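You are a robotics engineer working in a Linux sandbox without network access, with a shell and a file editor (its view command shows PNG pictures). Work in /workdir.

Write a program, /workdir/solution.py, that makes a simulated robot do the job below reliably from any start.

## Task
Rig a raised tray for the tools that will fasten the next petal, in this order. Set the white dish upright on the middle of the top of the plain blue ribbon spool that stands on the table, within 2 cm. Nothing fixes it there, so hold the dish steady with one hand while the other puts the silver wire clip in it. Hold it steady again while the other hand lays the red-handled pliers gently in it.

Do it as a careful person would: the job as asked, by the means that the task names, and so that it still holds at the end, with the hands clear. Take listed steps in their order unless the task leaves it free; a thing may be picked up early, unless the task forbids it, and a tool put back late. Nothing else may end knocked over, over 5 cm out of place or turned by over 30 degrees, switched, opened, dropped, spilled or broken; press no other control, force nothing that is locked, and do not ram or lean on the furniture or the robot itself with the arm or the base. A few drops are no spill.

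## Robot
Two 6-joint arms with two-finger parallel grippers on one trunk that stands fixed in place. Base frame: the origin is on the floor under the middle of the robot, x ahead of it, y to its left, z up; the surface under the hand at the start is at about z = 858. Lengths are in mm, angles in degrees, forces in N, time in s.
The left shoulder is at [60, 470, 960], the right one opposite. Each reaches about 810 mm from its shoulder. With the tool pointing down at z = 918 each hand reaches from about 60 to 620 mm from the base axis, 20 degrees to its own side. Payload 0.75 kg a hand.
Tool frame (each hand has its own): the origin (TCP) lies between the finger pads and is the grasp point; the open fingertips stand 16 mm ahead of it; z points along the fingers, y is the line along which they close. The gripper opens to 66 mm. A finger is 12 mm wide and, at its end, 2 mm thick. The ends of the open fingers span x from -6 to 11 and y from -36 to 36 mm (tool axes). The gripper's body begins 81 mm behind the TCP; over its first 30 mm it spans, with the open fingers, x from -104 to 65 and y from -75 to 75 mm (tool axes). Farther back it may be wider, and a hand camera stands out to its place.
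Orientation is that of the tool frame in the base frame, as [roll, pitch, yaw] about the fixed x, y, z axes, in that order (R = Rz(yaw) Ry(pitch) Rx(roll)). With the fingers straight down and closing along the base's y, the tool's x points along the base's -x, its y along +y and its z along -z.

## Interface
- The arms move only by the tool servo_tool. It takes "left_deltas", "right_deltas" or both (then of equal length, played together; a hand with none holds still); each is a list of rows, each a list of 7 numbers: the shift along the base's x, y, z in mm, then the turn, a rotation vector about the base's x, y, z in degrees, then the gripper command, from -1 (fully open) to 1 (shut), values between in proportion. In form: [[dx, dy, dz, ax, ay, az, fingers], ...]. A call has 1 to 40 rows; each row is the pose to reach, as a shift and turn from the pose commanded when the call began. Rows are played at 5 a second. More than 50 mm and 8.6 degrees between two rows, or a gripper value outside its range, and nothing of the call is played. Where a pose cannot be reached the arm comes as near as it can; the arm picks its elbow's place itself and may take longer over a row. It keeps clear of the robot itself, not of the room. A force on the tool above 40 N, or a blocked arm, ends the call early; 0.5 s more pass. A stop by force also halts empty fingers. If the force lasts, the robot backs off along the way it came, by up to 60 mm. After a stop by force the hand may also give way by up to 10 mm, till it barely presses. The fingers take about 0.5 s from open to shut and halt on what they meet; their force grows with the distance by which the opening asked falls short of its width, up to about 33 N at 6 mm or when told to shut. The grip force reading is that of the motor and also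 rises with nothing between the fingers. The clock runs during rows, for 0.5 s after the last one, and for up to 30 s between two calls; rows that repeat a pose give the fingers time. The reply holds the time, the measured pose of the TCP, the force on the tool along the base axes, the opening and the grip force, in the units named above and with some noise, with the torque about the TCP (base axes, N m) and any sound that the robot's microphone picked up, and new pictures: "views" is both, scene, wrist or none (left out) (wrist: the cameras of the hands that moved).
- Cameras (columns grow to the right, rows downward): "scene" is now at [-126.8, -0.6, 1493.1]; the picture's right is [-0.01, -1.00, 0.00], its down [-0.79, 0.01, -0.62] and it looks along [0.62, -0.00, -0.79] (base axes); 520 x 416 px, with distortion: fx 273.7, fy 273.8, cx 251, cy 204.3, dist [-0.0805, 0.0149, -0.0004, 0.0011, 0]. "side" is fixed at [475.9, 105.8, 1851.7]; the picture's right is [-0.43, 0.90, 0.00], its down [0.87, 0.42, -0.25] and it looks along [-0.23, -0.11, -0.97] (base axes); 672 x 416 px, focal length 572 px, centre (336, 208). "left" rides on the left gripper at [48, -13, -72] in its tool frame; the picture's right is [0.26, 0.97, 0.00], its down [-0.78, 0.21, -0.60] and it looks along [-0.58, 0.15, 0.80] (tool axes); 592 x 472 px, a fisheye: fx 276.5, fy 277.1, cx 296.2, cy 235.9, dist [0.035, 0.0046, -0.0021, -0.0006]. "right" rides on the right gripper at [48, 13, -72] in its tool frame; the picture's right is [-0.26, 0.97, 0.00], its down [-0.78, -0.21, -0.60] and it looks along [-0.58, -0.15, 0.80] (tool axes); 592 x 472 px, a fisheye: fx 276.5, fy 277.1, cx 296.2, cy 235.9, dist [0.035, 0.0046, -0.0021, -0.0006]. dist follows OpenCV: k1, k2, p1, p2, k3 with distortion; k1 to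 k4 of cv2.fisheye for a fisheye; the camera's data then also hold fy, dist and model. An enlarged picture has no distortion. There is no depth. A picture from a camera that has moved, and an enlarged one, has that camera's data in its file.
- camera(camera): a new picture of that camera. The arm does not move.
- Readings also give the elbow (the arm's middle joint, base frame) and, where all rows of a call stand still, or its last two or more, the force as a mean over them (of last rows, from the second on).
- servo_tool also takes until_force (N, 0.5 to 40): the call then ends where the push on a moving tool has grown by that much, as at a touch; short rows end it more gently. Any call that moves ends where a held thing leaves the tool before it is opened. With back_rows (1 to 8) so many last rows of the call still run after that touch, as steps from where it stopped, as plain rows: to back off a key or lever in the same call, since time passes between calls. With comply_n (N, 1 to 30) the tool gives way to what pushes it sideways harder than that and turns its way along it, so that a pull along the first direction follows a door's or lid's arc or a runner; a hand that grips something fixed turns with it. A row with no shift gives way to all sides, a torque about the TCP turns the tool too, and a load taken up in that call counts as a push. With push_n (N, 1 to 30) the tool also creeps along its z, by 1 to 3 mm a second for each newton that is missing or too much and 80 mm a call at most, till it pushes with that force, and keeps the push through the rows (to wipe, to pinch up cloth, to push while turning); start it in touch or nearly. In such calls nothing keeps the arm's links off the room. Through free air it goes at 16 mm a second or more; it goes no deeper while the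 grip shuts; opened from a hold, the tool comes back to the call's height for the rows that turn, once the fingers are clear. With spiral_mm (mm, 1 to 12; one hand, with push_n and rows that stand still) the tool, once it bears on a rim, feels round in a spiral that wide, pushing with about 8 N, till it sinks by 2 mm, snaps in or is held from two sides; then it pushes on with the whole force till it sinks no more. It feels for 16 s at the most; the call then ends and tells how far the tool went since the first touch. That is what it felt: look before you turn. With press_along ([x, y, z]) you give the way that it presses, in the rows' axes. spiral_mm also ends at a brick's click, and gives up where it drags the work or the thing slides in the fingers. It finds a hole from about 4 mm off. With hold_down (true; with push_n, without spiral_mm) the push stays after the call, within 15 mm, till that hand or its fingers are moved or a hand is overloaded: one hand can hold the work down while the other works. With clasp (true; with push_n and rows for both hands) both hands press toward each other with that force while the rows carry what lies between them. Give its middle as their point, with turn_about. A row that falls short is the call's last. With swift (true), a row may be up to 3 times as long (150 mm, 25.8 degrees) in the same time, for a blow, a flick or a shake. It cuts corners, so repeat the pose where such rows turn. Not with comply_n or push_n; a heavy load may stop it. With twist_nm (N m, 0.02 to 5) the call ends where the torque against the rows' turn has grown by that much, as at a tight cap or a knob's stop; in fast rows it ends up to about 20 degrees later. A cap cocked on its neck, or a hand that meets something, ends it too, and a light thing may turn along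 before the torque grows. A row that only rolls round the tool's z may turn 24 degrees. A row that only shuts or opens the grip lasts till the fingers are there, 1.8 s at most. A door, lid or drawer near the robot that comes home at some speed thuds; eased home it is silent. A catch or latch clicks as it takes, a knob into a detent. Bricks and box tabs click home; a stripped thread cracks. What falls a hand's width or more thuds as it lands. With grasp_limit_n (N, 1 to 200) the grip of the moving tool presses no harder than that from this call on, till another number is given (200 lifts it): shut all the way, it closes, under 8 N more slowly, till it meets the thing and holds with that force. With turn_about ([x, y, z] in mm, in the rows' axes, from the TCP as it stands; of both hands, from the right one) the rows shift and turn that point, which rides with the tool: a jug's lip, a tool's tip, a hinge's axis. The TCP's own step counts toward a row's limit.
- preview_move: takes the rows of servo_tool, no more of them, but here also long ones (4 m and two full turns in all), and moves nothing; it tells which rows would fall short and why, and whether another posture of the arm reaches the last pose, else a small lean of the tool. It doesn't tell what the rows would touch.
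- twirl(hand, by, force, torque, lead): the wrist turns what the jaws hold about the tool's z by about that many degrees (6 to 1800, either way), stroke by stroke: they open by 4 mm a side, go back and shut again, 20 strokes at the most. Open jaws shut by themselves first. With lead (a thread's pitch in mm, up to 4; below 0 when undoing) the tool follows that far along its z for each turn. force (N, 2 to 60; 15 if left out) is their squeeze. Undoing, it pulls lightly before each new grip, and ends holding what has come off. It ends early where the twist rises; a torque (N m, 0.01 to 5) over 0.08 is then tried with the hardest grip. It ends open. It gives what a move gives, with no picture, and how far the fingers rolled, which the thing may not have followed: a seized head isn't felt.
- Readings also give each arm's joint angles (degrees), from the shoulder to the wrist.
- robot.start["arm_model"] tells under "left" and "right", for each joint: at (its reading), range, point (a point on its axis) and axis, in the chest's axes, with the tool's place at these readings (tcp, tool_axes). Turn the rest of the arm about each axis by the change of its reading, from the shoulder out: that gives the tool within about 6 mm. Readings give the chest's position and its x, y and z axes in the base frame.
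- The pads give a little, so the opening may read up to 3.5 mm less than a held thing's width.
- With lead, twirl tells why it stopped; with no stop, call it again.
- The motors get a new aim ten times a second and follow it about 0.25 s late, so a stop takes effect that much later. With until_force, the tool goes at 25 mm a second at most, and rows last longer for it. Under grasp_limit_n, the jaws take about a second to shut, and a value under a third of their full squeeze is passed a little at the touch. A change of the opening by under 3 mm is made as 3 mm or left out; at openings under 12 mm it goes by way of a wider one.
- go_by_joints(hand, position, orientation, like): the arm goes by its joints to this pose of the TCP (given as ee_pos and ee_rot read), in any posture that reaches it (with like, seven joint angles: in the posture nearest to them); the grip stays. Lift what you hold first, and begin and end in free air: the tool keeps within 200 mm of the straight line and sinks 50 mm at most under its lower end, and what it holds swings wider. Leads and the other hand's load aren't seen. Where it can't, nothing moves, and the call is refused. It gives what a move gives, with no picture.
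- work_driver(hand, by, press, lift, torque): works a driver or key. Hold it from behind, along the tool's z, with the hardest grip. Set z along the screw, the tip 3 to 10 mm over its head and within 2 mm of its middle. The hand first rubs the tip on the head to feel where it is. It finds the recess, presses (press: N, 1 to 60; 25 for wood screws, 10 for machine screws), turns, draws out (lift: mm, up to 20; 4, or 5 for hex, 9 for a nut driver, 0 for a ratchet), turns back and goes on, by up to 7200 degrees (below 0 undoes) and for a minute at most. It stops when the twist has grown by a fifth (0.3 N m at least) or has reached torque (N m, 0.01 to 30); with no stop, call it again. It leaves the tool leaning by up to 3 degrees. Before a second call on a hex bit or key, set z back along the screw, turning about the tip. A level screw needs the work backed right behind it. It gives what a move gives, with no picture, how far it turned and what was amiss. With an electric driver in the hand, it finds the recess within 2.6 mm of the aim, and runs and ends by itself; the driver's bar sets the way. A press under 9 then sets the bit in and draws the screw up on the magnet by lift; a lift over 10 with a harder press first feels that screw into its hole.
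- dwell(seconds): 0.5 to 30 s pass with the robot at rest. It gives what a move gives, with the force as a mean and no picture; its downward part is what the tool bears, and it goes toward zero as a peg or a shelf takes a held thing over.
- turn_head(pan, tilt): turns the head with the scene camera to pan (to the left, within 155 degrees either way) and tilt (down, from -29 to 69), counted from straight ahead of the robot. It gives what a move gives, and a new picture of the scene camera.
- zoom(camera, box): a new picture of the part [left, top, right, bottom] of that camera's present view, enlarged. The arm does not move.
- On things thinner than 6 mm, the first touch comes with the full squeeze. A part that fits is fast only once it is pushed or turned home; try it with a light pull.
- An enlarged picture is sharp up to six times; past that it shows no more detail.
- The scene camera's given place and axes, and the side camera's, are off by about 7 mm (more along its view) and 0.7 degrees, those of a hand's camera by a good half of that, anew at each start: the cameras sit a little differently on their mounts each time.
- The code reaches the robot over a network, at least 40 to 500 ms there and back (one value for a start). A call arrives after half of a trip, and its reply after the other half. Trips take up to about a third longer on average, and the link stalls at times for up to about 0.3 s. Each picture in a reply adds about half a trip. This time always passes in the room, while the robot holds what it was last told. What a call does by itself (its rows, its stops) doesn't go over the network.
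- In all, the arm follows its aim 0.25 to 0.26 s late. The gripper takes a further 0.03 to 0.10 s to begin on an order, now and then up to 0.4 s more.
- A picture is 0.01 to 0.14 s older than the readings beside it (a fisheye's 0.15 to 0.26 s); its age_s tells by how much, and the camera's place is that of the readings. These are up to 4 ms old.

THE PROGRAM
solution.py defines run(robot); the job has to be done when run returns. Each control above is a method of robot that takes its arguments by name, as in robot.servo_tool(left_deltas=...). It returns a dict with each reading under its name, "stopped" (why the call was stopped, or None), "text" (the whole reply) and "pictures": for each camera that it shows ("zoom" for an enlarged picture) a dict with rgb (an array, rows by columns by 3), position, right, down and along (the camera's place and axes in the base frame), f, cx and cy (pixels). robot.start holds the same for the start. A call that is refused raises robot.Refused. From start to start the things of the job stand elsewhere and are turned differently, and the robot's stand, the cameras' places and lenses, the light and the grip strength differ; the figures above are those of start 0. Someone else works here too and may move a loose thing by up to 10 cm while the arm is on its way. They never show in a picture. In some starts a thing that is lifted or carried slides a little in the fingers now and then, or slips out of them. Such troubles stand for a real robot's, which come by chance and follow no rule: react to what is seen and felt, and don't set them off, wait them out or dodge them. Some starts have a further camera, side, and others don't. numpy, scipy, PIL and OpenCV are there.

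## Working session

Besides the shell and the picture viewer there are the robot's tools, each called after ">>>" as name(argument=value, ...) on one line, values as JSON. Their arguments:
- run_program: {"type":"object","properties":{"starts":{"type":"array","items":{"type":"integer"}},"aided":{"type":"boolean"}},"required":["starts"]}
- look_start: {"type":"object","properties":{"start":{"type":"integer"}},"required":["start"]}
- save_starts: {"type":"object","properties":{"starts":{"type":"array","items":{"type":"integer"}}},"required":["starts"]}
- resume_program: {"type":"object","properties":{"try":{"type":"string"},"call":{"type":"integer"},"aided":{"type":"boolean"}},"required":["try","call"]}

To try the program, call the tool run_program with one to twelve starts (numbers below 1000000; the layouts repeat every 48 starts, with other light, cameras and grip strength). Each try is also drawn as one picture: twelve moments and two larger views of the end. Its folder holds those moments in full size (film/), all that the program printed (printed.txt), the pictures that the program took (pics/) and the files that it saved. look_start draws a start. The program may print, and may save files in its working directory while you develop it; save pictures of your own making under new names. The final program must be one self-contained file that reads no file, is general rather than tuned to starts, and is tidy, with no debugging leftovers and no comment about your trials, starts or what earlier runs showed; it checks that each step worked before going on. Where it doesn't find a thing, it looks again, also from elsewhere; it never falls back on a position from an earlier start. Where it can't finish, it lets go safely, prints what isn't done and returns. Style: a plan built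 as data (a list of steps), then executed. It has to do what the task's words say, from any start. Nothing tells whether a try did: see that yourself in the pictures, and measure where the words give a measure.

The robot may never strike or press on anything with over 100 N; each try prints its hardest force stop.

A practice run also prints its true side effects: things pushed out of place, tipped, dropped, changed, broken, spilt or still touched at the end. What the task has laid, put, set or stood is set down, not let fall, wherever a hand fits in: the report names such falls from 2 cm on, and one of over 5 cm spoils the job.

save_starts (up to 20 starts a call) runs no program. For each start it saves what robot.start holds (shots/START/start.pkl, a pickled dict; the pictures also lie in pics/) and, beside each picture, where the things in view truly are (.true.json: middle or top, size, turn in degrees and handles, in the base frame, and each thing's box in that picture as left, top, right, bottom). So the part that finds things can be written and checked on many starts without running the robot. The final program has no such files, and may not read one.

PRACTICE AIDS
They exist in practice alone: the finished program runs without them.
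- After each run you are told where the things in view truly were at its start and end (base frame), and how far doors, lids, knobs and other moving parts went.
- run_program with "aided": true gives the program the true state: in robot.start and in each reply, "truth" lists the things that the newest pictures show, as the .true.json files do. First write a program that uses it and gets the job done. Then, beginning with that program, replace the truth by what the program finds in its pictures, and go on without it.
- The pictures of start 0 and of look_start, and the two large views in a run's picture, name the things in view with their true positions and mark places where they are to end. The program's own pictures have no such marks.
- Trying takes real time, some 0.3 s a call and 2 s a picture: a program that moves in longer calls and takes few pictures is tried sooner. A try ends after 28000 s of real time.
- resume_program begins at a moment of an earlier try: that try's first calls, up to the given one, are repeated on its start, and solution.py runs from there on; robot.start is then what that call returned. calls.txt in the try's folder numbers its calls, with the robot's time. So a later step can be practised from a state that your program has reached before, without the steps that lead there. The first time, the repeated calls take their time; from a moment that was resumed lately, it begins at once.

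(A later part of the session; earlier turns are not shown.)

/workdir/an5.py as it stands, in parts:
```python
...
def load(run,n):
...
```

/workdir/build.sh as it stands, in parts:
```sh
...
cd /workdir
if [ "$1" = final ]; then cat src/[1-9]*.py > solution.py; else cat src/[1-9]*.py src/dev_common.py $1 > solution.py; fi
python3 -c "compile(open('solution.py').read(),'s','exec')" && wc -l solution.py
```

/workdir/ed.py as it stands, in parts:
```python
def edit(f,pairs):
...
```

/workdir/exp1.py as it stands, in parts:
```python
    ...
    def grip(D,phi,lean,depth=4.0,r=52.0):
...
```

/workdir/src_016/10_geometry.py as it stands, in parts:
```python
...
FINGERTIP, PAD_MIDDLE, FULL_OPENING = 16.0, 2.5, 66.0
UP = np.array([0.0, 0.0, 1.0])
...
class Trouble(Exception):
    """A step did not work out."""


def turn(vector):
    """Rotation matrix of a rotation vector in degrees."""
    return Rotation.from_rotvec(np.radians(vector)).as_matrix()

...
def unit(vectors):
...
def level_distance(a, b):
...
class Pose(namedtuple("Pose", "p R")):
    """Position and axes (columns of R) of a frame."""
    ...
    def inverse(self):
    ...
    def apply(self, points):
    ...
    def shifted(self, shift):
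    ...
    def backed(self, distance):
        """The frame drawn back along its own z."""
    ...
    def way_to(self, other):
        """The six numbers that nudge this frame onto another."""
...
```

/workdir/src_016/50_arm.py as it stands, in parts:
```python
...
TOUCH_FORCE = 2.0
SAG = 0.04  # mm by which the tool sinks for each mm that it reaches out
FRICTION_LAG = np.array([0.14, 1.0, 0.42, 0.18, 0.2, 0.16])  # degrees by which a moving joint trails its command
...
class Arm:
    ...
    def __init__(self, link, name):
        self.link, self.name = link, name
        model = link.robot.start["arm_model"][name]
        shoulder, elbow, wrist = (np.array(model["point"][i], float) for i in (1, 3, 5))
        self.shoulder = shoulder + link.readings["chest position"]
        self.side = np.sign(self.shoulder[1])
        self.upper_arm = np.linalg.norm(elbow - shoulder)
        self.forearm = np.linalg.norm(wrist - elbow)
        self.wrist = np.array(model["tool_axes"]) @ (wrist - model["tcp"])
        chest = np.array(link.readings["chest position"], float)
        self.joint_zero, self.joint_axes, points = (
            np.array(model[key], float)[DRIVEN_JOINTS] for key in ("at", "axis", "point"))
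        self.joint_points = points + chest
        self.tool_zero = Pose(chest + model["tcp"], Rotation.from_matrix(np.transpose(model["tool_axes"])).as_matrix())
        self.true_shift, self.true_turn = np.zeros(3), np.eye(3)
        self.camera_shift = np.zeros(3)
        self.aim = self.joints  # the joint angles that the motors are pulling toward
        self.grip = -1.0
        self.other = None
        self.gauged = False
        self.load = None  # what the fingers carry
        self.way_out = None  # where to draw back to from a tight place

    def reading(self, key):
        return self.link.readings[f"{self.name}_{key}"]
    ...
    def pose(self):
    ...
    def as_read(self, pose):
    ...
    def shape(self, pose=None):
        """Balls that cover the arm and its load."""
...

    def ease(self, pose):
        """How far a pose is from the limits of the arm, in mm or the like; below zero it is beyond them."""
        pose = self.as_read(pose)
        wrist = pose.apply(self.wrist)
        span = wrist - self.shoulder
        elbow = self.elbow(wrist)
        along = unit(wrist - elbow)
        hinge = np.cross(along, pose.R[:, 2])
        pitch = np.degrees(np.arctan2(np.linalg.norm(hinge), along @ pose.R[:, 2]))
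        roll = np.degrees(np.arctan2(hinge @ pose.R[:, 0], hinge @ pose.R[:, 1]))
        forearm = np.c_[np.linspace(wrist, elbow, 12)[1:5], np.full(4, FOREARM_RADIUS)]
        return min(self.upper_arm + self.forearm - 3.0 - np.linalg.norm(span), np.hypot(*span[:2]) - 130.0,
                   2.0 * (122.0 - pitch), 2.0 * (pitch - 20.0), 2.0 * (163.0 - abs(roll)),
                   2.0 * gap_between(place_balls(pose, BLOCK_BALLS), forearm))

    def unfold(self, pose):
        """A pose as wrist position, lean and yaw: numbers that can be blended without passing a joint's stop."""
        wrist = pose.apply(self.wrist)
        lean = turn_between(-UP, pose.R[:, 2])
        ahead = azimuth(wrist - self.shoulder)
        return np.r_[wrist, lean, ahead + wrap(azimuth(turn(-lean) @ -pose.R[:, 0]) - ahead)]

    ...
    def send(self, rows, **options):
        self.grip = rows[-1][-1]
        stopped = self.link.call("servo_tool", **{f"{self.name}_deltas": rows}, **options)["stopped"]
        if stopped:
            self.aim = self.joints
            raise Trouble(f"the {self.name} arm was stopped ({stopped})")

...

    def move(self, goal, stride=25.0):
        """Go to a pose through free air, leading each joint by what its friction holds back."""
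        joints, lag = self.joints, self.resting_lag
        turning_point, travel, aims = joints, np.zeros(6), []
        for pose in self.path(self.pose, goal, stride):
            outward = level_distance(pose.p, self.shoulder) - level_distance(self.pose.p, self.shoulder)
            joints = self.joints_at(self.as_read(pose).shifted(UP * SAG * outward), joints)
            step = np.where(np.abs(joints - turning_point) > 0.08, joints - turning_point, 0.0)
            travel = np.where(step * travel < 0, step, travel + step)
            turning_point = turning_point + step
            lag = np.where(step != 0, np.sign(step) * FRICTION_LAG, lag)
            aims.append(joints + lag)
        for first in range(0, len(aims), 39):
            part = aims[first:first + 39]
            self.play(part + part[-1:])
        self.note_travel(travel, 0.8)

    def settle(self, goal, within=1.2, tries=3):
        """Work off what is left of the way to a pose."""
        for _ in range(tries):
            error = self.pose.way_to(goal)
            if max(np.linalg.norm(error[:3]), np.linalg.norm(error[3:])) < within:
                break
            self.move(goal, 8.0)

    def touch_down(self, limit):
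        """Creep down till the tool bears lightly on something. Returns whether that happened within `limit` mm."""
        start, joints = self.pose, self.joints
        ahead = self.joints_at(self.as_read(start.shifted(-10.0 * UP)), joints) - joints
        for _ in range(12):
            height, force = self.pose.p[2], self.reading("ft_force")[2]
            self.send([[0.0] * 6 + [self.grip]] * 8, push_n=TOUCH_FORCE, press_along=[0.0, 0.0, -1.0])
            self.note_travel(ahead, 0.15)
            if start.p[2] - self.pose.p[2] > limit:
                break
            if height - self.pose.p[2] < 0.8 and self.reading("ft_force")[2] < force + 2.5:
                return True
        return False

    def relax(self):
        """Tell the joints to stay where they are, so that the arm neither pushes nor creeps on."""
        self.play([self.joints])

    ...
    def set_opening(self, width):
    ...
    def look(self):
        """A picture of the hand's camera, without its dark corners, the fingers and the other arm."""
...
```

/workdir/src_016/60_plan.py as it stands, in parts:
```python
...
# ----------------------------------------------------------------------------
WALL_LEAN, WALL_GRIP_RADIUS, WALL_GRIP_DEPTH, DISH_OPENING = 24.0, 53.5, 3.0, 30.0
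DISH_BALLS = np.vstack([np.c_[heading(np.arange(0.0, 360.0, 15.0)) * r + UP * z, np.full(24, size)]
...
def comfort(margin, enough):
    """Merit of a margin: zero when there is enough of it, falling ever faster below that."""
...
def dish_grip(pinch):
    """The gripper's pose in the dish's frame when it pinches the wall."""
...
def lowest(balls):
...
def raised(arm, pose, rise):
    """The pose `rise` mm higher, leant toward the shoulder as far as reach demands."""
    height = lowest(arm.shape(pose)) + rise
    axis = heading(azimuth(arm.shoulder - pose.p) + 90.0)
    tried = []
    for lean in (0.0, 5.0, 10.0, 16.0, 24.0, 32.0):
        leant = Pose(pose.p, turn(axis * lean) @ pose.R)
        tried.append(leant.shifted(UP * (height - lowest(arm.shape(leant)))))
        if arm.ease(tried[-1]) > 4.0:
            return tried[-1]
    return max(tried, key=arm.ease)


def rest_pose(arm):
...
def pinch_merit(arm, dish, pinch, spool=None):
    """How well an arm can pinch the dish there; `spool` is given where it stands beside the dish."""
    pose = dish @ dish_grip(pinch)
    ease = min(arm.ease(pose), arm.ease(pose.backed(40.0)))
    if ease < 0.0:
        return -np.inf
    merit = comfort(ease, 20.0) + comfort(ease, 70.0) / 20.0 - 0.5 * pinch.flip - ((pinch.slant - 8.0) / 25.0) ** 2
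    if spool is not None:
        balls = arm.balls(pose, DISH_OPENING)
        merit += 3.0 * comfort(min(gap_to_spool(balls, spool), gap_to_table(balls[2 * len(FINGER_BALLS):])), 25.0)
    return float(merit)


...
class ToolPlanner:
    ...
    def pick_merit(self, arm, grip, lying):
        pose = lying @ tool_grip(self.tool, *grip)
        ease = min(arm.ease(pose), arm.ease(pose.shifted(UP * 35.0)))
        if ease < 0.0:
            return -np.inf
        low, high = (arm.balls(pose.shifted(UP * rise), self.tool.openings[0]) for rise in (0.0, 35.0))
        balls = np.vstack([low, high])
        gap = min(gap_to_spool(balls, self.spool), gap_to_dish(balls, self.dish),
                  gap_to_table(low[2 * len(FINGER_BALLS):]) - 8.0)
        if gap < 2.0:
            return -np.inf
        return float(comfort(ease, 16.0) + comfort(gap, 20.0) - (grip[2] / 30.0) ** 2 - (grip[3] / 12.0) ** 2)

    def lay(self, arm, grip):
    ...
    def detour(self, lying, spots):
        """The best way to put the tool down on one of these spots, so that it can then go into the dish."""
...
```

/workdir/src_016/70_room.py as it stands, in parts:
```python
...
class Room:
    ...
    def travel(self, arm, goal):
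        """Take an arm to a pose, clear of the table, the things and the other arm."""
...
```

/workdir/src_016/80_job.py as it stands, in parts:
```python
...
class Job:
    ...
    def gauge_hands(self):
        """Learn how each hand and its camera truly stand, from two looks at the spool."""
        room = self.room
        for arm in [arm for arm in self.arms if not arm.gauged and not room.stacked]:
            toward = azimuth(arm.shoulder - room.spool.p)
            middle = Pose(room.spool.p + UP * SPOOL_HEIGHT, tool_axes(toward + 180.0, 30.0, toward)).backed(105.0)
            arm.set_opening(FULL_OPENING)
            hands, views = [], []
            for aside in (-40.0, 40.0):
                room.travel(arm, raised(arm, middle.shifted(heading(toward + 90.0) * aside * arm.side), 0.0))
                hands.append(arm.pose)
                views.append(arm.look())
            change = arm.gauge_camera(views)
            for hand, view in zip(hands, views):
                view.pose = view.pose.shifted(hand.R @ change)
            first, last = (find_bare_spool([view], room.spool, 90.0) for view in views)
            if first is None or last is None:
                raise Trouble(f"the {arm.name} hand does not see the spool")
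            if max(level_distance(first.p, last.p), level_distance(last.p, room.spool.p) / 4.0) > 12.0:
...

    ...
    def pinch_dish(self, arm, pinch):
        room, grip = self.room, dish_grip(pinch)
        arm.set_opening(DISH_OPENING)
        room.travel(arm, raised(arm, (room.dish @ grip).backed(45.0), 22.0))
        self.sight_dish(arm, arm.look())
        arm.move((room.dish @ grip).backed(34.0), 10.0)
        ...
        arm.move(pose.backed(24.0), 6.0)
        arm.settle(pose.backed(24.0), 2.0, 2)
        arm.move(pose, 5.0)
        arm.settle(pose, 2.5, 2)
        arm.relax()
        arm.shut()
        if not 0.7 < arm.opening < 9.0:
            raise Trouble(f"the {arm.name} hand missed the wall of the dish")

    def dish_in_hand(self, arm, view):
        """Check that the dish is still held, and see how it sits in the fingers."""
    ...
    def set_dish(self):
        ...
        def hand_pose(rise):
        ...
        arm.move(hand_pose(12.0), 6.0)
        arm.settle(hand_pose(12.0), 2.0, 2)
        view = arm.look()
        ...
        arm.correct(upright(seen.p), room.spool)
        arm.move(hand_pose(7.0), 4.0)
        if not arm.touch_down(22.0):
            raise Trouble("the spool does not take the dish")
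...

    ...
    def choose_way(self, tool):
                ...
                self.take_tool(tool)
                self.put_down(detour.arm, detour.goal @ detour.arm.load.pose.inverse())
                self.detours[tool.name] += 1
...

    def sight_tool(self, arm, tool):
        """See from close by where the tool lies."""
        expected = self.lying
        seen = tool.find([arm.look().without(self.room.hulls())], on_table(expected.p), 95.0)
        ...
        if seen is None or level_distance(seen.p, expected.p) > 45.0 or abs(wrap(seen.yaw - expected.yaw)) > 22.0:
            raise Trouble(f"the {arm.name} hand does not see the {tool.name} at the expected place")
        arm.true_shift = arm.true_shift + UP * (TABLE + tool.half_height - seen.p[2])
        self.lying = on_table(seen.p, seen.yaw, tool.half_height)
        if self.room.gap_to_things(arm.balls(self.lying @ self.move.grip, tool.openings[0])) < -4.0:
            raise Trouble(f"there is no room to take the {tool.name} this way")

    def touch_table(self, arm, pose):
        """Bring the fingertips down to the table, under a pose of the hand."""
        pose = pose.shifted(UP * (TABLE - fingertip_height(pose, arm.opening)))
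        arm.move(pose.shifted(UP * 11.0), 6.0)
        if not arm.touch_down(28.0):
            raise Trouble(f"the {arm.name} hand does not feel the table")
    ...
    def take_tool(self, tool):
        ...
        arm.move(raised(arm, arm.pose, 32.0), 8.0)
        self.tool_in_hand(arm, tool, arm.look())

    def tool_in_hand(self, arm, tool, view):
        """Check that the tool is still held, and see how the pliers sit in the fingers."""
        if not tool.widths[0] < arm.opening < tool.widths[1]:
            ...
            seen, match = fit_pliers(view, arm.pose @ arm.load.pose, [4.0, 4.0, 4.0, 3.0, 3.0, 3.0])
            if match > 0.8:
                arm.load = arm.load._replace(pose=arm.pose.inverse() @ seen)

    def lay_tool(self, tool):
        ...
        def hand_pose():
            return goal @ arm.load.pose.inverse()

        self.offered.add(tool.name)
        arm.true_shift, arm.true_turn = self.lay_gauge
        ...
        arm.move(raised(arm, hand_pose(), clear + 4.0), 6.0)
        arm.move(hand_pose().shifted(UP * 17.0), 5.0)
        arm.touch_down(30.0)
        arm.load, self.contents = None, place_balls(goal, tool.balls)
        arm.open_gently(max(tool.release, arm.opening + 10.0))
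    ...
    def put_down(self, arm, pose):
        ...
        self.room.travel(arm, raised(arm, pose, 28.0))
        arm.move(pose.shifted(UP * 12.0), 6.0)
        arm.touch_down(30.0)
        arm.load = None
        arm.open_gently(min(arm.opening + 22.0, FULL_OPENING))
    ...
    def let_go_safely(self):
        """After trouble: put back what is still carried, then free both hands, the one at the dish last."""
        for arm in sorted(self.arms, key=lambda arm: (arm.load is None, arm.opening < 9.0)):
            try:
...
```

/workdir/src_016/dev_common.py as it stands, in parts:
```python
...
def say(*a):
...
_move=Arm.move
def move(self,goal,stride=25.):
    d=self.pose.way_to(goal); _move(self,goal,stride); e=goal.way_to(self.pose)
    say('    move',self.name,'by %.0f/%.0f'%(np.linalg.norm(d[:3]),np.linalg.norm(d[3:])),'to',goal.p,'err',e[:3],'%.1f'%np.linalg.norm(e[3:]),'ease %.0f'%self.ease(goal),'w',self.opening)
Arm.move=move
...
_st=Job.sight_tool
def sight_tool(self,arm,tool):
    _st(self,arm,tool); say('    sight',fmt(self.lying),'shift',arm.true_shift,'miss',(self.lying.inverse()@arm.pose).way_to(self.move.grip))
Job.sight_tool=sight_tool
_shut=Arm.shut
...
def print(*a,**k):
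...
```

```bash
cd /workdir && awk '$1>=128 && $1<=146' runs/016_start21/dev.txt | grep -v "outline\|match\|TRUE" | cut -c1-220; python3 - <<'EOF'
import pickle,numpy as np
np.set_printoptions(linewidth=200,suppress=True,precision=1)
C=pickle.load(open('/workdir/runs/016_start21/log.pkl','rb'))['calls']
for n,k,r,T in C:
    if n in (135,136,141,202,203,254,255):
        name='left' if 'left_deltas' in k else 'right'
        print(n,name,r.get('stopped'),r[name+'_ft_force'],r[name+'_joint angles'],len(k[name+'_deltas']))
        print(np.array(k[name+'_deltas'])[:6])
EOF
grep -n -i "force\|stop" runs/016_start21/calls.txt | head -20; head -c 1500 runs/016_start21/printed.txt
```

```text
128   315     move right by 3/0 to [465.   17.5 956.3] err [-0.1 -0.  -1. ] 0.3 ease 29 w 30.6
130   319     shut right 2.7 moved [0.2 0.5 0.5] force [3.1, 4.0, 1.5]
130   319 > lay_tool pliers
131   323     move left by 117/0 to [ 383.1  187.1 1022.4] err [ 1.  -3.3 -0.2] 0.1 ease 76 w 15.6
133   338     move left by 279/145 to [ 270.  430. 1088.] err [ 0.1 -0.   1.5] 1.9 ease 50 w 15.6
135   349     move left by 410/49 to [ 508.   100.2 1036.8] err [ 4.8 -1.1  3.9] 2.3 ease 10 w 15.6
136   351 STOPPED stopped in row 7 (left hand): the force on the tool passed its limit at 40 N (the readings are from after the stop); the commanded pose is now the measured one [[-3.1, 1.4, -2.0], [0.1, 1.7, 0.2]]
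136   351 PRINT Trouble: the left arm was stopped (stopped in row 7 (left hand): the force on the tool passed its limit at 40 N (the readings are from after the stop); the commanded pose is now the measured one).
136   351 > let_go_safely
136   351 > put_down left <[381.4 190.7 869.2] y36 t144.8>
137   353 STOPPED stopped in row 5 (left hand): the force on the tool passed its limit at 40 N (the readings are from after the stop); the commanded pose is now the measured one [[-5.8, 2.3, -0.9], [-0.1, 1.0, 0.3]]
137   353 PRINT While letting go: the left arm was stopped (stopped in row 5 (left hand): the force on the tool passed its limit at 40 N (the readings are from after the stop); the commanded pose is now the measured one)
140   360     move right by 46/1 to [ 461.9    7.8 1003.1] err [ 1.7  1.2 -2.9] 0.4 ease 22 w 18.4
140   360 > survey
141   362 STOPPED stopped in row 5 (left hand): the force on the tool passed its limit at 40 N (the readings are from after the stop); the commanded pose is now the measured one [[-27.8, 16.0, -9.2], [5.7, 6.5, 2.4]]
141   362 PRINT Trouble: the left arm was stopped (stopped in row 5 (left hand): the force on the tool passed its limit at 40 N (the readings are from after the stop); the commanded pose is now the measured one).
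141   362 > let_go_safely
141   362 > put_down left <[381.4 190.7 869.2] y36 t144.8>
142   364     move left by 31/5 to [ 506.9  104.7 1037.6] err [  1.4  -2.4 -10.9] 1.5 ease 16 w 15.6
144   375     move left by 410/50 to [ 270.  430. 1088.] err [-2.4  0.8  6.5] 2.7 ease 50 w 15.6
146   390     move left by 275/144 to [ 381.4  190.7 1022. ] err [-0.7 -1.6 -1.7] 1.7 ease 76 w 15.6
135 left None [5.3, -2.4, 4.1] [29.8, 50.3, 0.0, 20.5, 34.8, 98.6, 76.3] 6
[[ 2.7 -3.5 -0.1 -0.3  0.3  0.3  1. ]
 [ 4.8 -6.3 -0.2 -0.6  0.6  0.6  1. ]
 [ 6.3 -8.3 -0.3 -0.7  0.8  0.8  1. ]
 [ 7.2 -9.5 -0.3 -0.9  0.9  0.9  1. ]
 [ 7.5 -9.9 -0.3 -0.9  0.9  0.9  1. ]
 [ 7.5 -9.9 -0.3 -0.9  0.9  0.9  1. ]]
136 left stopped in row 7 (left hand): the force on the tool passed its limit at 40 N (the readings are from after the stop); the commanded pose is now the measured one [-3.1, 1.4, -2.0] [29.4, 47.5, 0.0, 33.5, 35.7, 93.3, 72.2] 7
[[ -2.5   1.2  13.6  -0.8  -1.2  -0.1   1. ]
 [ -3.3   1.4   7.4  -0.6  -0.6  -0.2   1. ]
 [ -4.4   1.6  -1.   -0.4   0.3  -0.3   1. ]
 [ -3.7   4.   -9.4  -0.2   1.1  -0.1   1. ]
 [ -4.5   4.2 -15.6  -0.    1.8  -0.2   1. ]
 [ -4.8   4.2 -17.8   0.    2.   -0.3   1. ]]
141 left stopped in row 5 (left hand): the force on the tool passed its limit at 40 N (the readings are from after the stop); the commanded pose is now the measured one [-27.8, 16.0, -9.2] [29.3, 44.9, 0.0, 37.5, 35.5, 91.3, 70.2] 40
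[[ -1.5   1.    7.3  -0.3  -0.6   0.1   1. ]
 [ -2.1   2.6   7.   -0.   -0.8  -0.    1. ]
 [ -3.6   4.6   7.1   0.1  -1.   -0.2   1. ]
 [ -4.8   8.2   7.2   0.3  -1.3  -0.3   1. ]
 [ -7.5  11.7   7.3   0.6  -1.6  -0.6   1. ]
 [-10.8  15.9   7.5   0.9  -2.   -1.    1. ]]
202 left stopped in row 4 (left hand): the force on the tool passed its limit at 40 N (the readings are from after the stop); the commanded pose is now the measured one [-24.5, 13.9, -9.5] [29.5, 48.2, 0.0, 33.4, 36.3, 92.8, 71.6] 8
[[-1.3  0.6 19.6 -1.1 -1.9 -0.1  1. ]
 [-2.  -0.6 18.8 -1.8 -2.1 -0.5  1. ]
 [-2.2 -1.3 17.  -2.4 -2.7 -1.   1. ]
 [-2.4 -2.  14.9 -3.1 -3.3 -1.6  1. ]
 [-2.6 -2.7 13.  -3.7 -3.9 -2.   1. ]
 [-2.7 -3.2 11.7 -4.1 -4.3 -2.4  1. ]]
203 left stopped in row 7 (left hand): the force on the tool passed its limit at 40 N (the readings are from after the stop); the commanded pose is now the measured one [-21.0, 12.4, -8.8] [29.5, 48.0, 0.0, 34.6, 36.8, 91.5, 69.2] 8
[[-0.8  0.3  8.2 -0.5 -0.9 -0.1  1. ]
 [-1.3 -0.5  9.6 -1.1 -1.1 -0.4  1. ]
 [-1.6 -1.  11.2 -1.6 -1.6 -0.9  1. ]
 [-1.8 -1.6 12.9 -2.1 -2.2 -1.3  1. ]
 [-2.1 -2.1 14.5 -2.7 -2.7 -1.7  1. ]
 [-2.2 -2.4 15.6 -3.  -3.1 -2.   1. ]]
254 left stopped in row 7 (left hand): the force on the tool passed its limit at 40 N (the readings are from after the stop); the commanded pose is now the measured one [-26.5, 14.8, -9.2] [29.3, 43.9, 0.0, 34.9, 37.4, 89.7, 67.5] 10
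[[-1.6  0.8 17.3 -1.  -1.7 -0.   1. ]
 [-1.6  0.8 21.8 -1.6 -2.3  0.   1. ]
 [ 0.2  3.  28.7 -2.4 -3.4  0.4  1. ]
 [ 0.1  3.  37.2 -3.4 -4.7  0.4  1. ]
 [-0.   3.1 46.5 -4.5 -6.   0.5  1. ]
 [-0.2  3.2 55.3 -5.5 -7.3  0.6  1. ]]
255 left stopped in row 25 (left hand): the held thing left the tool; the commanded pose is now the measured one [1.4, 0.7, 1.0] [23.7, -1.0, 0.0, 95.0, 18.6, 84.3, 37.0] 40
[[ -1.6   1.1   7.8  -0.4  -0.8  -0.    1. ]
 [ -2.2   2.7   7.4  -0.1  -1.   -0.1   1. ]
 [ -3.7   4.6   7.4   0.1  -1.1  -0.3   1. ]
 [ -4.9   8.3   7.3   0.3  -1.4  -0.3   1. ]
 [ -7.6  11.8   7.3   0.7  -1.7  -0.6   1. ]
 [-10.8  15.9   7.2   1.1  -2.1  -1.    1. ]]
Trouble: the left arm was stopped (stopped in row 7 (left hand): the force on the tool passed its limit at 40 N (the readings are from after the stop); the commanded pose is now the measured one).
While letting go: the left arm was stopped (stopped in row 5 (left hand): the force on the tool passed its limit at 40 N (the readings are from after the stop); the commanded pose is now the measured one).
Trouble: the left arm was stopped (stopped in row 5 (left hand): the force on the tool passed its limit at 40 N (the readings are from after the stop); the commanded pose is now the measured one).
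Trouble: the left arm was stopped (stopped in row 4 (left hand): the force on the tool passed its limit at 40 N (the readings are from after the stop); the commanded pose is now the measured one).
While letting go: the left arm was stopped (stopped in row 7 (left hand): the force on the tool passed its limit at 40 N (the readings are from after the stop); the commanded pose is now the measured one).
Trouble: the left arm was stopped (stopped in row 4 (left hand): the force on the tool passed its limit at 40 N (the readings are from after the stop); the commanded pose is now the measured one).
While letting go: the left arm was stopped (stopped in row 4 (left hand): the force on the tool passed its limit at 40 N (the readings are from after the stop); the commanded pose is now the measured one).
Trouble: there is no sign of the pliers.
While letting go: the left arm was stopped (stopped i
```

```bash
cd /workdir && for f in runs/01[456]*; do echo $f; grep -E "shut|fit_pliers|> lay_tool pliers|> take_tool pliers" $f/dev.txt | awk '/> take_tool pliers/{p=1} p' | cut -c1-150 | grep -A3 -E "shut" | grep -v "^--" | tail -7; done
```

```text
runs/014_start0
164   443     shut left 12.0 moved [-1.2  0.3  0.1] force [1.5, -5.5, 14.1]
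166   446     fit_pliers = (<[388.9 339.  898. ] y109 t2.1>, 0.95) 
175   475     shut right 4.3 moved [ 1.6  1.5 -0.3] force [-4.1, -7.7, 0.8]
175   475 > lay_tool pliers
181   501     fit_pliers = (<[389.8  45.8 991. ] y-71 t17.9>, 0.93) 
runs/014_start22
109   267     shut left 15.7 moved [ 3.   3.9 -0.3] force [2.3, 1.8, 6.1]
111   270     fit_pliers = (<[403.7 322.6 893.2] y109 t6.6>, 0.95) 
120   292     shut right 3.3 moved [0.7 1.6 1.5] force [-4.3, -8.8, 0.8]
120   292 > lay_tool pliers
125   304     fit_pliers = (<[435.7  86.2 986.4] y169 t22.2>, 0.95) 
runs/015_start15
112   258     shut left 16.0 moved [0.4 0.2 0.1] force [-4.1, 2.8, 0.6]
114   261     fit_pliers = (<[398.  138.4 892.1] y172 t3.1>, 0.96) 
124   282     shut right 3.9 moved [0.3 0.7 0.6] force [-7.1, -4.8, 0.0]
124   282 > lay_tool pliers
129   293     fit_pliers = (<[453.5 -44.7 981.6] y-145 t18.7>, 0.95) 
runs/015_start16
124   306     shut left 12.1 moved [-0.2  0.1  0.4] force [2.6, -1.2, 0.3]
126   309     fit_pliers = (<[325.7 316.7 900.4] y-95 t4.9>, 0.94) 
134   328     shut right 3.4 moved [ 0.3 -0.2  0.7] force [1.5, 2.0, 0.4]
134   328 > lay_tool pliers
139   339     fit_pliers = (<[416.4  88.  988.6] y-71 t11.6>, 0.93) 
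runs/015_start23
120   295     shut left 11.7 moved [ 0.1 -0.3  0.3] force [-2.9, 0.6, -0.6]
122   298     fit_pliers = (<[385.5 355.5 893.4] y-161 t3.8>, 0.95) 
130   317     shut right 3.2 moved [-0.1  0.7  1.1] force [2.7, 3.7, 1.3]
130   317 > lay_tool pliers
135   335     fit_pliers = (<[381.   13.6 990.2] y-49 t23.6>, 0.95) 
runs/015_start29
148   366     fit_pliers = (<[421.5 187.2 864.5] y-43 t0.0>, 0.92) 
151   381 > take_tool pliers
176   438     shut left 13.0 moved [-0.1 -0.2  0.5] force [-5.9, 0.8, -0.1]
178   441     fit_pliers = (<[438.9 209.2 897.7] y-37 t3.8>, 0.96) 
188   463     shut right 3.4 moved [-0.1  1.6 -0.2] force [-3.2, -2.8, 0.0]
188   463 > lay_tool pliers
193   476     fit_pliers = (<[494.8 -40.6 985.2] y-35 t17.8>, 0.94) 
runs/016_start21
201   541     fit_pliers = (<[479.3  65.  989.9] y-165 t21.3>, 0.96) 
233   595     fit_pliers = (<[569.8 139.2 880.5] y-64 t0.0>, 0.61) 
306   794     shut left 15.8 moved [-0.3 -0.1 -0.4] force [-6.7, 2.9, 4.4]
308   796     fit_pliers = (<[375.1 219.2 888.7] y178 t8.2>, 0.96) 
317   818     shut right 2.5 moved [0.6 0.1 0.5] force [0.1, -0.5, 0.1]
317   818 > lay_tool pliers
322   832     fit_pliers = (<[478.8  62.5 989.3] y-108 t19.3>, 0.96) 
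runs/016_start34
187   481     shut left 12.9 moved [ 0.5 -0.4 -0.2] force [4.2, -7.8, 8.7]
189   483     fit_pliers = (<[429.2 209.3 894.7] y98 t3.8>, 0.95) 
199   507     shut right 3.0 moved [0.7 0.2 1.5] force [-1.8, -2.4, 0.1]
199   507 > lay_tool pliers
206   535     fit_pliers = (<[493.2  -4.  996.1] y-24 t20.0>, 0.94) 
runs/016_start4
119   282     shut left 12.2 moved [1.  3.6 0. ] force [15.1, -6.7, 11.9]
121   285     fit_pliers = (<[353.4 239.2 895. ] y-158 t5.1>, 0.95) 
130   304     shut right 2.5 moved [-0.4  0.   0.4] force [1.0, -0.2, 0.1]
130   304 > lay_tool pliers
135   322     fit_pliers = (<[436.9  18.1 992.4] y-48 t20.4>, 0.95) 
runs/016_start40
156   458     shut left 15.5 moved [-0.4  0.1 -0.1] force [-3.6, 4.9, 4.3]
158   461     fit_pliers = (<[437.4 254.1 893. ] y77 t3.8>, 0.96) 
167   482     shut right 2.2 moved [0.3 0.7 0.9] force [0.4, 0.8, -0.4]
167   482 > lay_tool pliers
174   509     fit_pliers = (<[480.9 -75.3 983.3] y-108 t21.4>, 0.96) 
runs/016_start43
114   294     shut left 11.6 moved [ 0.3 -0.5 -0.2] force [5.2, 0.2, 8.3]
116   296     fit_pliers = (<[349.5 140.2 895.3] y-80 t7.3>, 0.94) 
125   316     shut right 2.9 moved [-0.3  0.7  0.1] force [4.9, 0.9, 2.6]
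125   316 > lay_tool pliers
133   351     fit_pliers = (<[378.8 -94.4 984.8] y-3 t19.1>, 0.95) 
152   400     fit_pliers = (<[369.8 -55.1 864.5] y-18 t0.0>, 0.92) 
runs/016_start46
116   283     shut left 11.8 moved [-1.   3.  -0.5] force [-6.7, 3.2, 3.9]
118   286     fit_pliers = (<[414.8 238.  894. ] y-134 t7.7>, 0.95) 
129   320     shut right 7.5 moved [-0.3  0.1  2.7] force [1.5, 0.9, -0.6]
129   320 > lay_tool pliers
134   336     fit_pliers = (<[483.1  12.3 989. ] y-37 t19.3>, 0.96) 
```

```bash
cd /workdir && ls runs/016_start21 | head -20; ls runs | tr '\n' ' '; grep -h "left the tool" runs/*/dev.txt | grep STOPPED | cut -c1-110; for f in $(grep -l "left the tool" runs/*/dev.txt); do echo $f; grep -B6 -A3 "STOPPED.*left the tool" $f | grep -v "outline\|match" | cut -c1-150; done
```

```text
calls.txt
dev.txt
film
film.png
log.pkl
pics
printed.txt
solution.py
004_start0 005_start0 005_start2 005_start5 006_start0 007_start0 008_start0 008_start14 009_start0 010_start0 010_start22 011_start0 011_start22 012_start22 013_start0 013_start22 014_start0 014_start22 015_start15 015_start16 015_start23 015_start29 016_start21 016_start34 016_start4 016_start40 016_start43 016_start46 298   657 STOPPED stopped in row 22 (left hand): the held thing left the tool; the commanded pose is now the m
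329   725 STOPPED stopped in row 5 (left hand): the held thing left the tool; the commanded pose is now the me
360   787 STOPPED stopped in row 5 (left hand): the held thing left the tool; the commanded pose is now the me
391   851 STOPPED stopped in row 5 (left hand): the held thing left the tool; the commanded pose is now the me
422   914 STOPPED stopped in row 4 (left hand): the held thing left the tool; the commanded pose is now the me
453   978 STOPPED stopped in row 17 (left hand): the held thing left the tool; the commanded pose is now the m
497  1091 STOPPED stopped in row 9 (left hand): the held thing left the tool; the commanded pose is now the me
136   342 STOPPED stopped in row 7 (left hand): the held thing left the tool; the commanded pose is now the me
255   684 STOPPED stopped in row 25 (left hand): the held thing left the tool; the commanded pose is now the m
runs/011_start0/dev.txt
296   649       TRUE pliers (375.0, 303.0, 893.0) 102.0 3
296   649     look left <[402.1 308.2 908.9] y110 t145.1> w 26.8
296   649     fit_pliers = (<[393.9 331.  896. ] y108 t4.3>, 0.67) 
296   649 > hold_dish
296   649 > pinch_dish right (216.00, False, 0.00)
297   652       TRUE pliers (375.0, 303.0, 894.0) 103.0 3
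298   657 STOPPED stopped in row 22 (left hand): the held thing left the tool; the commanded pose is now the measured one time_s: 657.1
left_ee_pos: [384.0, 300.9, 911.2]
left_ee_rot: [177.0, -37.1, 112.3]
left_ft_force: [-1.7, 1.4, 0.1]
--
326   714     fit_pliers = (<[393.5 356.3 867.8] y101 t0.0>, 0.95) 
327   718       TRUE pliers (367.0, 330.0, 864.0) 89.0 0
327   718     move left by 4/0 to [398.9 326.5 873.5] err [-0.1 -1.  -0.4] 0.3 ease 72 w 64.0
328   723       TRUE pliers (370.0, 323.0, 865.0) 100.0 1
328   723 SOUND ['heard: thud']
329   725 STOPPED stopped in row 5 (left hand): the held thing left the tool; the commanded pose is now the measured one time_s: 725.0
left_ee_pos: [381.4, 317.7, 893.5]
left_ee_rot: [177.9, -37.5, 103.5]
left_ft_force: [2.2, -1.8, 0.7]
--
357   778     look left <[397.  313.9 872.8] y86 t144.6> w 64.1
357   778     fit_pliers = (<[398.5 344.  868.6] y85 t0.0>, 0.95) 
358   780     move left by 5/0 to [397.  313.9 873.6] err [0.9 0.  0.3] 0.1 ease 82 w 64.0
359   785       TRUE pliers (371.0, 316.0, 864.0) 81.0 0
359   785 SOUND ['heard: thud']
360   787 STOPPED stopped in row 5 (left hand): the held thing left the tool; the commanded pose is now the measured one time_s: 787.3
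left_ee_pos: [380.6, 305.7, 892.5]
left_ee_rot: [178.0, -37.9, 87.3]
left_ft_force: [2.6, -1.7, 0.7]
--
388   840     fit_pliers = (<[393.2 333.6 868.3] y88 t0.0>, 0.95) 
389   843       TRUE pliers (362.0, 310.0, 864.0) 76.0 0
389   843     move left by 5/0 to [392.8 303.2 873.7] err [-0.4 -0.9 -0. ] 0.3 ease 78 w 63.9
390   848       TRUE pliers (365.0, 304.0, 864.0) 80.0 0
390   848 SOUND ['heard: thud']
391   851 STOPPED stopped in row 5 (left hand): the held thing left the tool; the commanded pose is now the measured one time_s: 850.6
left_ee_pos: [375.6, 292.9, 894.8]
left_ee_rot: [178.0, -37.5, 90.1]
left_ft_force: [3.3, -2.7, 1.5]
--
419   904     fit_pliers = (<[403.  310.6 869.4] y70 t0.0>, 0.96) 
420   907       TRUE pliers (367.0, 293.0, 864.0) 59.0 0
420   907     move left by 6/0 to [394.1 282.4 873.7] err [ 1.  -0.6 -0.2] 0.6 ease 90 w 63.9
421   912       TRUE pliers (371.0, 289.0, 864.0) 63.0 0
421   912 SOUND ['heard: thud']
422   914 STOPPED stopped in row 4 (left hand): the held thing left the tool; the commanded pose is now the measured one time_s: 913.8
left_ee_pos: [377.8, 272.7, 887.8]
left_ee_rot: [178.7, -38.1, 72.0]
left_ft_force: [-1.6, 4.0, -0.4]
--
450   970     feel left lim 26.0 drift [2.2 0.3] 0.0/6 1.5/5 1.9/6 4.2/6 5.7/5 6.9/6 9.1/6 10.4/5 10.9/6 12.3/6 13.0/7 14.3/8 14.7/8 14.9/10 15.1/13
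450   970     -> True
451   970     look left <[394.  268.7 872.8] y68 t144.6> w 63.6
451   970     fit_pliers = (<[403.3 298.7 869. ] y68 t0.0>, 0.95) 
452   973     move left by 6/0 to [394.  268.7 873.9] err [ 1.6 -1.6  0.9] 0.3 ease 91 w 63.9
453   978 STOPPED stopped in row 17 (left hand): the held thing left the tool; the commanded pose is now the measured one time_s: 977.8
left_ee_pos: [377.5, 260.4, 882.0]
left_ee_rot: [178.3, -38.1, 69.3]
left_ft_force: [0.3, -1.2, -3.2]
--
494  1070     move left by 132/0 to [ 401.1  248.1 1045.9] err [ 0.6 -0.8 -5.8] 0.9 ease 64 w 31.8
495  1080       TRUE dish (367.0, 44.0, 945.0) -117.0 4
495  1080       TRUE pliers (380.0, 182.0, 1009.0) 102.0 35
496  1088       TRUE dish (368.0, 44.0, 945.0) -117.0 4
496  1088       TRUE clip (368.0, 44.0, 941.0) -70.0 4
496  1088       TRUE pliers (385.0, 85.0, 1024.0) -127.0 28
497  1091 STOPPED stopped in row 9 (left hand): the held thing left the tool; the commanded pose is now the measured one time_s: 1091.3
left_ee_pos: [368.9, 67.8, 1050.9]
left_ee_rot: [175.8, -9.5, -102.5]
left_ft_force: [9.8, -11.2, 7.7]
runs/015_start29/dev.txt
134   337     move right by 25/0 to [490.7 -89.2 956.3] err [-0.7  0.1 -1.1] 0.2 ease 53 w 30.0
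135   340       TRUE dish (490.0, -20.0, 946.0) -161.0 4
135   340       TRUE clip (488.0, -18.0, 942.0) -64.0 4
135   340       TRUE pliers (390.0, 241.0, 901.0) -54.0 1
135   340     shut right 2.4 moved [1.2 0.7 2.3] force [-2.7, -2.8, -0.6]
135   340 > lay_tool pliers
136   342 STOPPED stopped in row 7 (left hand): the held thing left the tool; the commanded pose is now the measured one [[-0.5, 0.5, -0.2], [0.7, 0.8
136   342       TRUE clip (487.0, -18.0, 941.0) -64.0 4
136   342       TRUE pliers (412.0, 228.0, 864.0) -52.0 0
136   342 PRINT Trouble: the left arm was stopped (stopped in row 7 (left hand): the held thing left the tool; the commanded pose is now the measured 
runs/016_start21/dev.txt
253   676     move left by 422/49 to [ 509.2   98.8 1005.1] err [ 1.5 -0.9 -0.1] 1.9 ease 11 w 12.9
253   676 > put_down left <[377.6 194.7 869.2] y36 t144.5>
254   678 STOPPED stopped in row 7 (left hand): the force on the tool passed its limit at 40 N (the readings are from after the stop); the commanded p
254   678       TRUE pliers (507.0, 42.0, 1025.0) -176.0 21
254   678 PRINT While letting go: the left arm was stopped (stopped in row 7 (left hand): the force on the tool passed its limit at 40 N (the readings
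254   678 > survey
255   684 STOPPED stopped in row 25 (left hand): the held thing left the tool; the commanded pose is now the measured one [[1.4, 0.7, 1.0], [0.5, 0.3,
255   684       TRUE pliers (390.0, 192.0, 864.0) 168.0 0
255   684 SOUND ['heard: thud']
255   684 PRINT Trouble: the left arm was stopped (stopped in row 25 (left hand): the held thing left the tool; the commanded pose is now the measured
```

```bash
cd /workdir && cat ed.py && cat > e1.py <<'EOF'
from ed import *
edit('src/10_geometry.py',[('''    """A step did not work out."""
''','''    """A step did not work out."""


class Strain(Trouble):
    """A move was stopped for the force on the tool."""
''')])
edit('src/50_arm.py',[
('''SAG = 0.04 ''','''STRETCH_ROOM = 28.0  # an arm any straighter reads its elbow's friction as a great force
SAG = 0.04 '''),
('''        self.way_out = None  # where to draw back to from a tight place
''','''        self.way_out = None  # where to draw back to from a tight place
        self.failures = []  # poses at which grasps have gone wrong
'''),
('''    def ease(self, pose):
''','''    def slack(self, pose):
        """By how much the arm is short of being stretched out."""
        return self.upper_arm + self.forearm - np.linalg.norm(self.as_read(pose).apply(self.wrist) - self.shoulder)

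    def ease(self, pose):
'''),
('''        pose = self.as_read(pose)
        wrist = pose.apply(self.wrist)
        span = wrist - self.shoulder
        elbow = self.elbow(wrist)
''','''        slack, pose = self.slack(pose), self.as_read(pose)
        wrist = pose.apply(self.wrist)
        elbow = self.elbow(wrist)
'''),
('''min(self.upper_arm + self.forearm - 3.0 - np.linalg.norm(span), np.hypot(*span[:2]) - 130.0,''',
 '''min(0.7 * (slack - 10.0), level_distance(wrist, self.shoulder) - 130.0,'''),
('''    def unfold(self, pose):''','''    def reluctance(self, pose):
        """Merit that a grasp loses for being like those that have gone wrong."""
        return sum(2.0 * np.exp(-np.sum((pose.way_to(failure) / np.repeat([40.0, 25.0], 3)) ** 2)) for failure in self.failures)

    def unfold(self, pose):'''),
('''            raise Trouble(f"the {self.name} arm was stopped ({stopped})")''',
 '''            raise (Strain if "force" in stopped else Trouble)(f"the {self.name} arm was {stopped}")'''),
('''    def move(self, goal, stride=25.0):
        """Go to a pose through free air, leading each joint by what its friction holds back."""
''','''    def glide(self, goal, stride):
        """Command the way to a pose, leading each joint by what its friction holds back."""
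'''),
('''    def settle(self, goal, within=1.2, tries=3):
        """Work off what is left of the way to a pose."""
        for _ in range(tries):
''','''    def move(self, goal, stride):
        """Go to a pose through free air. A stretched arm may need several goes to bend."""
        for goes_left in range(3, -1, -1):
            try:
                return self.glide(goal, stride)
            except Strain:
                if not goes_left or self.slack(self.pose) > STRETCH_ROOM:
                    raise

    def settle(self, goal, within):
        """Work off what is left of the way to a pose."""
        for _ in range(2):
'''),
('''    def relax(self):''','''    def lower(self, pose, rise, limit):
        """Come to `rise` mm over a pose and touch down from there."""
        over = pose.shifted(UP * rise)
        self.move(over, 5.0)
        self.settle(over, 5.0)
        if np.linalg.norm(self.pose.p - over.p) > 10.0:
            raise Trouble(f"the {self.name} hand does not get to its place")
        return self.touch_down(limit)

    def relax(self):'''),
])
edit('src/60_plan.py',[
('''    tried = []
    for lean in (0.0, 5.0, 10.0, 16.0, 24.0, 32.0):
        leant = Pose(pose.p, turn(axis * lean) @ pose.R)
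        tried.append(leant.shifted(UP * (height - lowest(arm.shape(leant)))))
        if arm.ease(tried[-1]) > 4.0:
            return tried[-1]
    return max(tried, key=arm.ease)
''','''    tried = []
    for lean in (0.0, 4.0, 8.0, 12.0, 17.0, 24.0, 32.0):
        leant = Pose(pose.p, turn(axis * lean) @ pose.R)
        leant = leant.shifted(UP * (height - lowest(arm.shape(leant))))
        tried.append((min(arm.ease(leant) - 4.0, arm.slack(leant) - STRETCH_ROOM, 0.0), leant))
        if tried[-1][0] == 0.0:
            break
    return max(tried, key=lambda pair: pair[0])[1]
'''),
('''    if spool is not None:
        balls = arm.balls(pose, DISH_OPENING)''','''    merit -= arm.reluctance(pose)
    if spool is not None:
        balls = arm.balls(pose, DISH_OPENING)'''),
('''        return float(comfort(ease, 16.0) + comfort(gap, 20.0) - (grip[2] / 30.0) ** 2 - (grip[3] / 12.0) ** 2)
''','''        steepness = np.degrees(np.arcsin(unit(pose.R @ CAMERA_PLACE)[2]))
        return float(comfort(ease, 16.0) + comfort(gap, 20.0) + comfort(steepness, 35.0) - arm.reluctance(pose)
                     - (grip[2] / 30.0) ** 2 - (grip[3] / 12.0) ** 2)
'''),
('''WALL_LEAN, WALL_GRIP_RADIUS''','''CAMERA_PLACE = np.array([48.0, 0.0, -82.0])  # from between the fingertips, in the tool's frame
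WALL_LEAN, WALL_GRIP_RADIUS'''),
])
edit('src/80_job.py',[
('''        room, grip = self.room, dish_grip(pinch)
        arm.set_opening(DISH_OPENING)
''','''        room, grip = self.room, dish_grip(pinch)
        arm.failures.append(room.dish @ grip)
        arm.set_opening(DISH_OPENING)
'''),
("arm.settle(pose.backed(24.0), 2.0, 2)","arm.settle(pose.backed(24.0), 2.0)"),
("arm.settle(pose, 2.5, 2)","arm.settle(pose, 2.5)"),
('''missed the wall of the dish")
''','''missed the wall of the dish")
        arm.failures.pop()
'''),
("arm.settle(hand_pose(12.0), 2.0, 2)","arm.settle(hand_pose(12.0), 2.0)"),
('''        arm.move(hand_pose(7.0), 4.0)
        if not arm.touch_down(22.0):''','''        if not arm.lower(hand_pose(0.0), 7.0, 22.0):'''),
('''    def sight_tool(self, arm, tool):
        """See from close by where the tool lies."""
''','''    def sight_tool(self, arm, tool):
        """See from close by where the tool lies. Returns whether it is about where it was thought to be."""
'''),
('''            raise Trouble(f"the {arm.name} hand does not see the {tool.name} at the expected place")
''','''            return False
'''),
('''            raise Trouble(f"there is no room to take the {tool.name} this way")
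''','''            raise Trouble(f"there is no room to take the {tool.name} this way")
        return True
'''),
('''        arm.move(pose.shifted(UP * 11.0), 6.0)
        if not arm.touch_down(28.0):''','''        if not arm.lower(pose, 11.0, 28.0):'''),
('''        arm.set_opening(FULL_OPENING)
        room.travel(arm, raised(arm, self.lying @ grip, 65.0))
        self.sight_tool(arm, tool)
        arm.set_opening(tool.openings[0])
        for _ in range(3):
            arm.move((self.lying @ grip).shifted(UP * 30.0), 10.0)
            self.sight_tool(arm, tool)
''','''        gone = Trouble(f"the {arm.name} hand does not see the {tool.name} at the expected place")
        arm.failures.append(self.lying @ grip)
        arm.set_opening(FULL_OPENING)
        room.travel(arm, raised(arm, self.lying @ grip, 65.0))
        if not self.sight_tool(arm, tool):
            raise gone
        arm.set_opening(tool.openings[0])
        for _ in range(3):
            arm.move((self.lying @ grip).shifted(UP * 30.0), 10.0)
            if not self.sight_tool(arm, tool):
                raise gone
'''),
('''        self.tool_in_hand(arm, tool, arm.look())

''','''        self.tool_in_hand(arm, tool, arm.look())
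        arm.failures.pop()

'''),
('''            if match > 0.8:
                arm.load = arm.load._replace(pose=arm.pose.inverse() @ seen)
''','''            if match < 0.75:
                raise Trouble("the pliers do not sit in the fingers as they should")
            arm.load = arm.load._replace(pose=arm.pose.inverse() @ seen)
'''),
('''            return goal @ arm.load.pose.inverse()

        self.offered''','''            planned = goal @ self.move.grip
            return planned.shifted(goal.p - (planned @ arm.load.pose).p)

        self.offered'''),
('''        arm.move(hand_pose().shifted(UP * 17.0), 5.0)
        arm.touch_down(30.0)
''','''        arm.lower(hand_pose(), 17.0, 30.0)
'''),
('''        arm.move(pose.shifted(UP * 12.0), 6.0)
        arm.touch_down(30.0)
''','''        arm.lower(pose, 12.0, 30.0)
'''),
('''        for arm in sorted(self.arms, key=lambda arm: (arm.load is None, arm.opening < 9.0)):''',
 '''        for arm in 2 * sorted(self.arms, key=lambda arm: (arm.load is None, arm.opening < 9.0)):'''),
('''detour.goal @ detour.arm.load.pose.inverse())''','''detour.goal @ detour.grip)'''),
])
edit('src/dev_common.py',[("_st(self,arm,tool); say(","r=_st(self,arm,tool); say("),("way_to(self.move.grip))\nJob.sight_tool","way_to(self.move.grip),r); return r\nJob.sight_tool"),
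("def move(self,goal,stride=25.):","def move(self,goal,stride):"),("'ease %.0f'%self.ease(goal)","'ease %.0f slack %.0f'%(self.ease(goal),self.slack(self.pose))")])
EOF
python3 e1.py && ./build.sh && cat dev.py | head -20 && (python3 t5.py 21 29 31 34 40 > p0.txt & python3 t5.py 43 45 46 3 4 > p1.txt; wait; cat p0.txt p1.txt)
```

```text
def edit(f,pairs):
    s=open(f).read()
    for a,b in pairs:
        assert s.count(a)==1,(f,a,s.count(a))
        s=s.replace(a,b)
    open(f,'w').write(s)
def between(f,a,b,new):
    s=open(f).read(); i=s.index(a); j=s.index(b,i) if b else len(s)
    open(f,'w').write(s[:i]+new+s[j:])
1824 solution.py
import pickle,json,glob,time,sys,os
TRACE=[]
for f in sorted(glob.glob('/workdir/src/[1-9]*.py')): exec(compile(open(f).read(),f,'exec'))
np.set_printoptions(linewidth=200,suppress=True,precision=1)
from mont import mont
def lastrun(): return sorted(glob.glob('/workdir/runs/*'))[-1]
def u8(x,g=1.0): return (255*(np.clip(x,0,255)/255.)**g).astype(np.uint8)

def looks(folder):
    """(call, arm, view, hand pose, opening) of each hand look of a run"""
    log=pickle.load(open(folder+'/log.pkl','rb'))
    if isinstance(log,dict): log=log['looks']
    files=[f for f in sorted(glob.glob(folder+'/pics/*.png')) if ('_left' in f or '_right' in f) and '/000_' not in f]
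    out=[]
    for (n,arm,vp,free,hp,w),f in zip(log,files):
        assert arm in f,(arm,f)
        d=json.load(open(f[:-4]+'.json')); d['rgb']=cv2.imread(f)[:,:,::-1].copy()
        d=fixpic(d)
        v=View(d); v.pose=Pose(*vp); v.free=(np.unpackbits(free)[:v.free.size].reshape(v.free.shape)*255).astype(np.uint8)
        out.append((n,arm,v,Pose(*hp),w))
21 -2.7 r 264,0,  0  -24 |  -4.3 l pk(-21,-10,f1) y-120 e 25 h216,0, 35 e 29 g 21, 17 |  -2.3 l pk(-23,-14,f1) y-120 e 38 h192,0, 35 e 45 g 33, 18 5s
29 -2.8 r 252,0,  0    0 | -12.8 r pk( 27,-19,f1) y -84 e 23 h144,1, 35 e 33 g 18, 25
      detour -9.5 left to [345.  60.] -44 ->  -3.9 r pk( 28, -0,f0) y-108 e 28 h 96,0, 18 e 38 g 20, 14 |  -2.7 l pk(-29,-18,f1) y-108 e 37 h204,0, 18 e 58 g 30, 20 15s
31 -2.0 r 240,0,  0    0 |  -3.7 r pk(-28, -0,f1) y  84 e 22 h 72,0, 35 e 30 g 33, 15 |  -2.3 l pk(-29,-18,f1) y-108 e 36 h204,0, 18 e 61 g 30, 20 6s
34 -2.3 r 252,0,  0    0 |  -8.5 r pk( 28,-10,f1) y-108 e 23 h 72,0, 35 e 28 g 21, 13
      detour -6.5 right to [345. -75.] -105 ->  -3.9 r pk( 28, -0,f0) y-108 e 27 h 96,0, 18 e 43 g 20, 14 |  -3.1 l pk(-23, 14,f0) y   0 e 22 h300,0,-18 e 23 g 37, 21 12s
40 -2.0 r 252,0,  0    0 | -12.8 r pk( 27, 19,f1) y -84 e 21 h 72,0, 35 e 29 g 29, 17
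      detour -3.2 left to [300. 105.] 56 ->  -3.1 r pk( 21, -0,f0) y -84 e 33 h 72,0, 35 e 29 g 27, 17 |  -5.7 l pk(-35, 21,f0) y -12 e 20 h288,0,  0 e 29 g 43, 22 12s
43 -2.0 r 276,0,  0    0 |  -9.0 l pk( 27,-19,f0) y 144 e 12 h276,0,  0 e 83 g 21, 24
      detour -6.3 left to [345.  60.] 13 ->  -3.0 r pk( 21, -0,f0) y -72 e 72 h 84,0, 35 e 48 g 27, 17 |  -2.0 l pk(-29, 18,f1) y   0 e 34 h300,0,  0 e 62 g 48, 22 15s
45 -2.2 r 276,0,  0    0 |  -3.1 r pk( 21, -0,f0) y -84 e 58 h 72,0, 35 e 23 g 27, 17 |  -8.3 l pk(-35,-21,f0) y-108 e 15 h324,1, 18 e 26 g 46, 20
      detour -2.9 left to [356.  124.1] 47 ->  -2.5 r pk(-23, 14,f1) y 144 e 58 h 72,0, 35 e 23 g 31, 21 11s
46 -2.6 r 276,0,  0  -36 |  -5.7 l pk(-28, 10,f1) y -84 e 21 h288,1, 35 e 30 g 31, 15 |  -2.4 l pk(-29,-18,f1) y-108 e 45 h204,0, 18 e 39 g 30, 20 4s
 3 -4.5 r 216,0, 35  -12 |  -3.6 l pk( 21, -0,f0) y  84 e 83 h288,1, 35 e 24 g 27, 17 |  -3.6 l pk(-18, 11,f1) y -72 e 36 h204,0, 35 e 21 g 31, 18 9s
 4 -2.4 r 276,0,  0  -12 |  -7.7 l pk(-27, 19,f1) y -96 e 25 h216,0,  0 e 50 g 21, 24
      detour -7.5 left to [300. 150.] 161 ->  -3.6 l pk( 21,-10,f0) y 108 e 33 h252,0,  0 e 48 g 18, 19 |  -1.5 l pk(-23, 14,f1) y -48 e 31 h252,0,  0 e 48 g 39, 22 19s
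```

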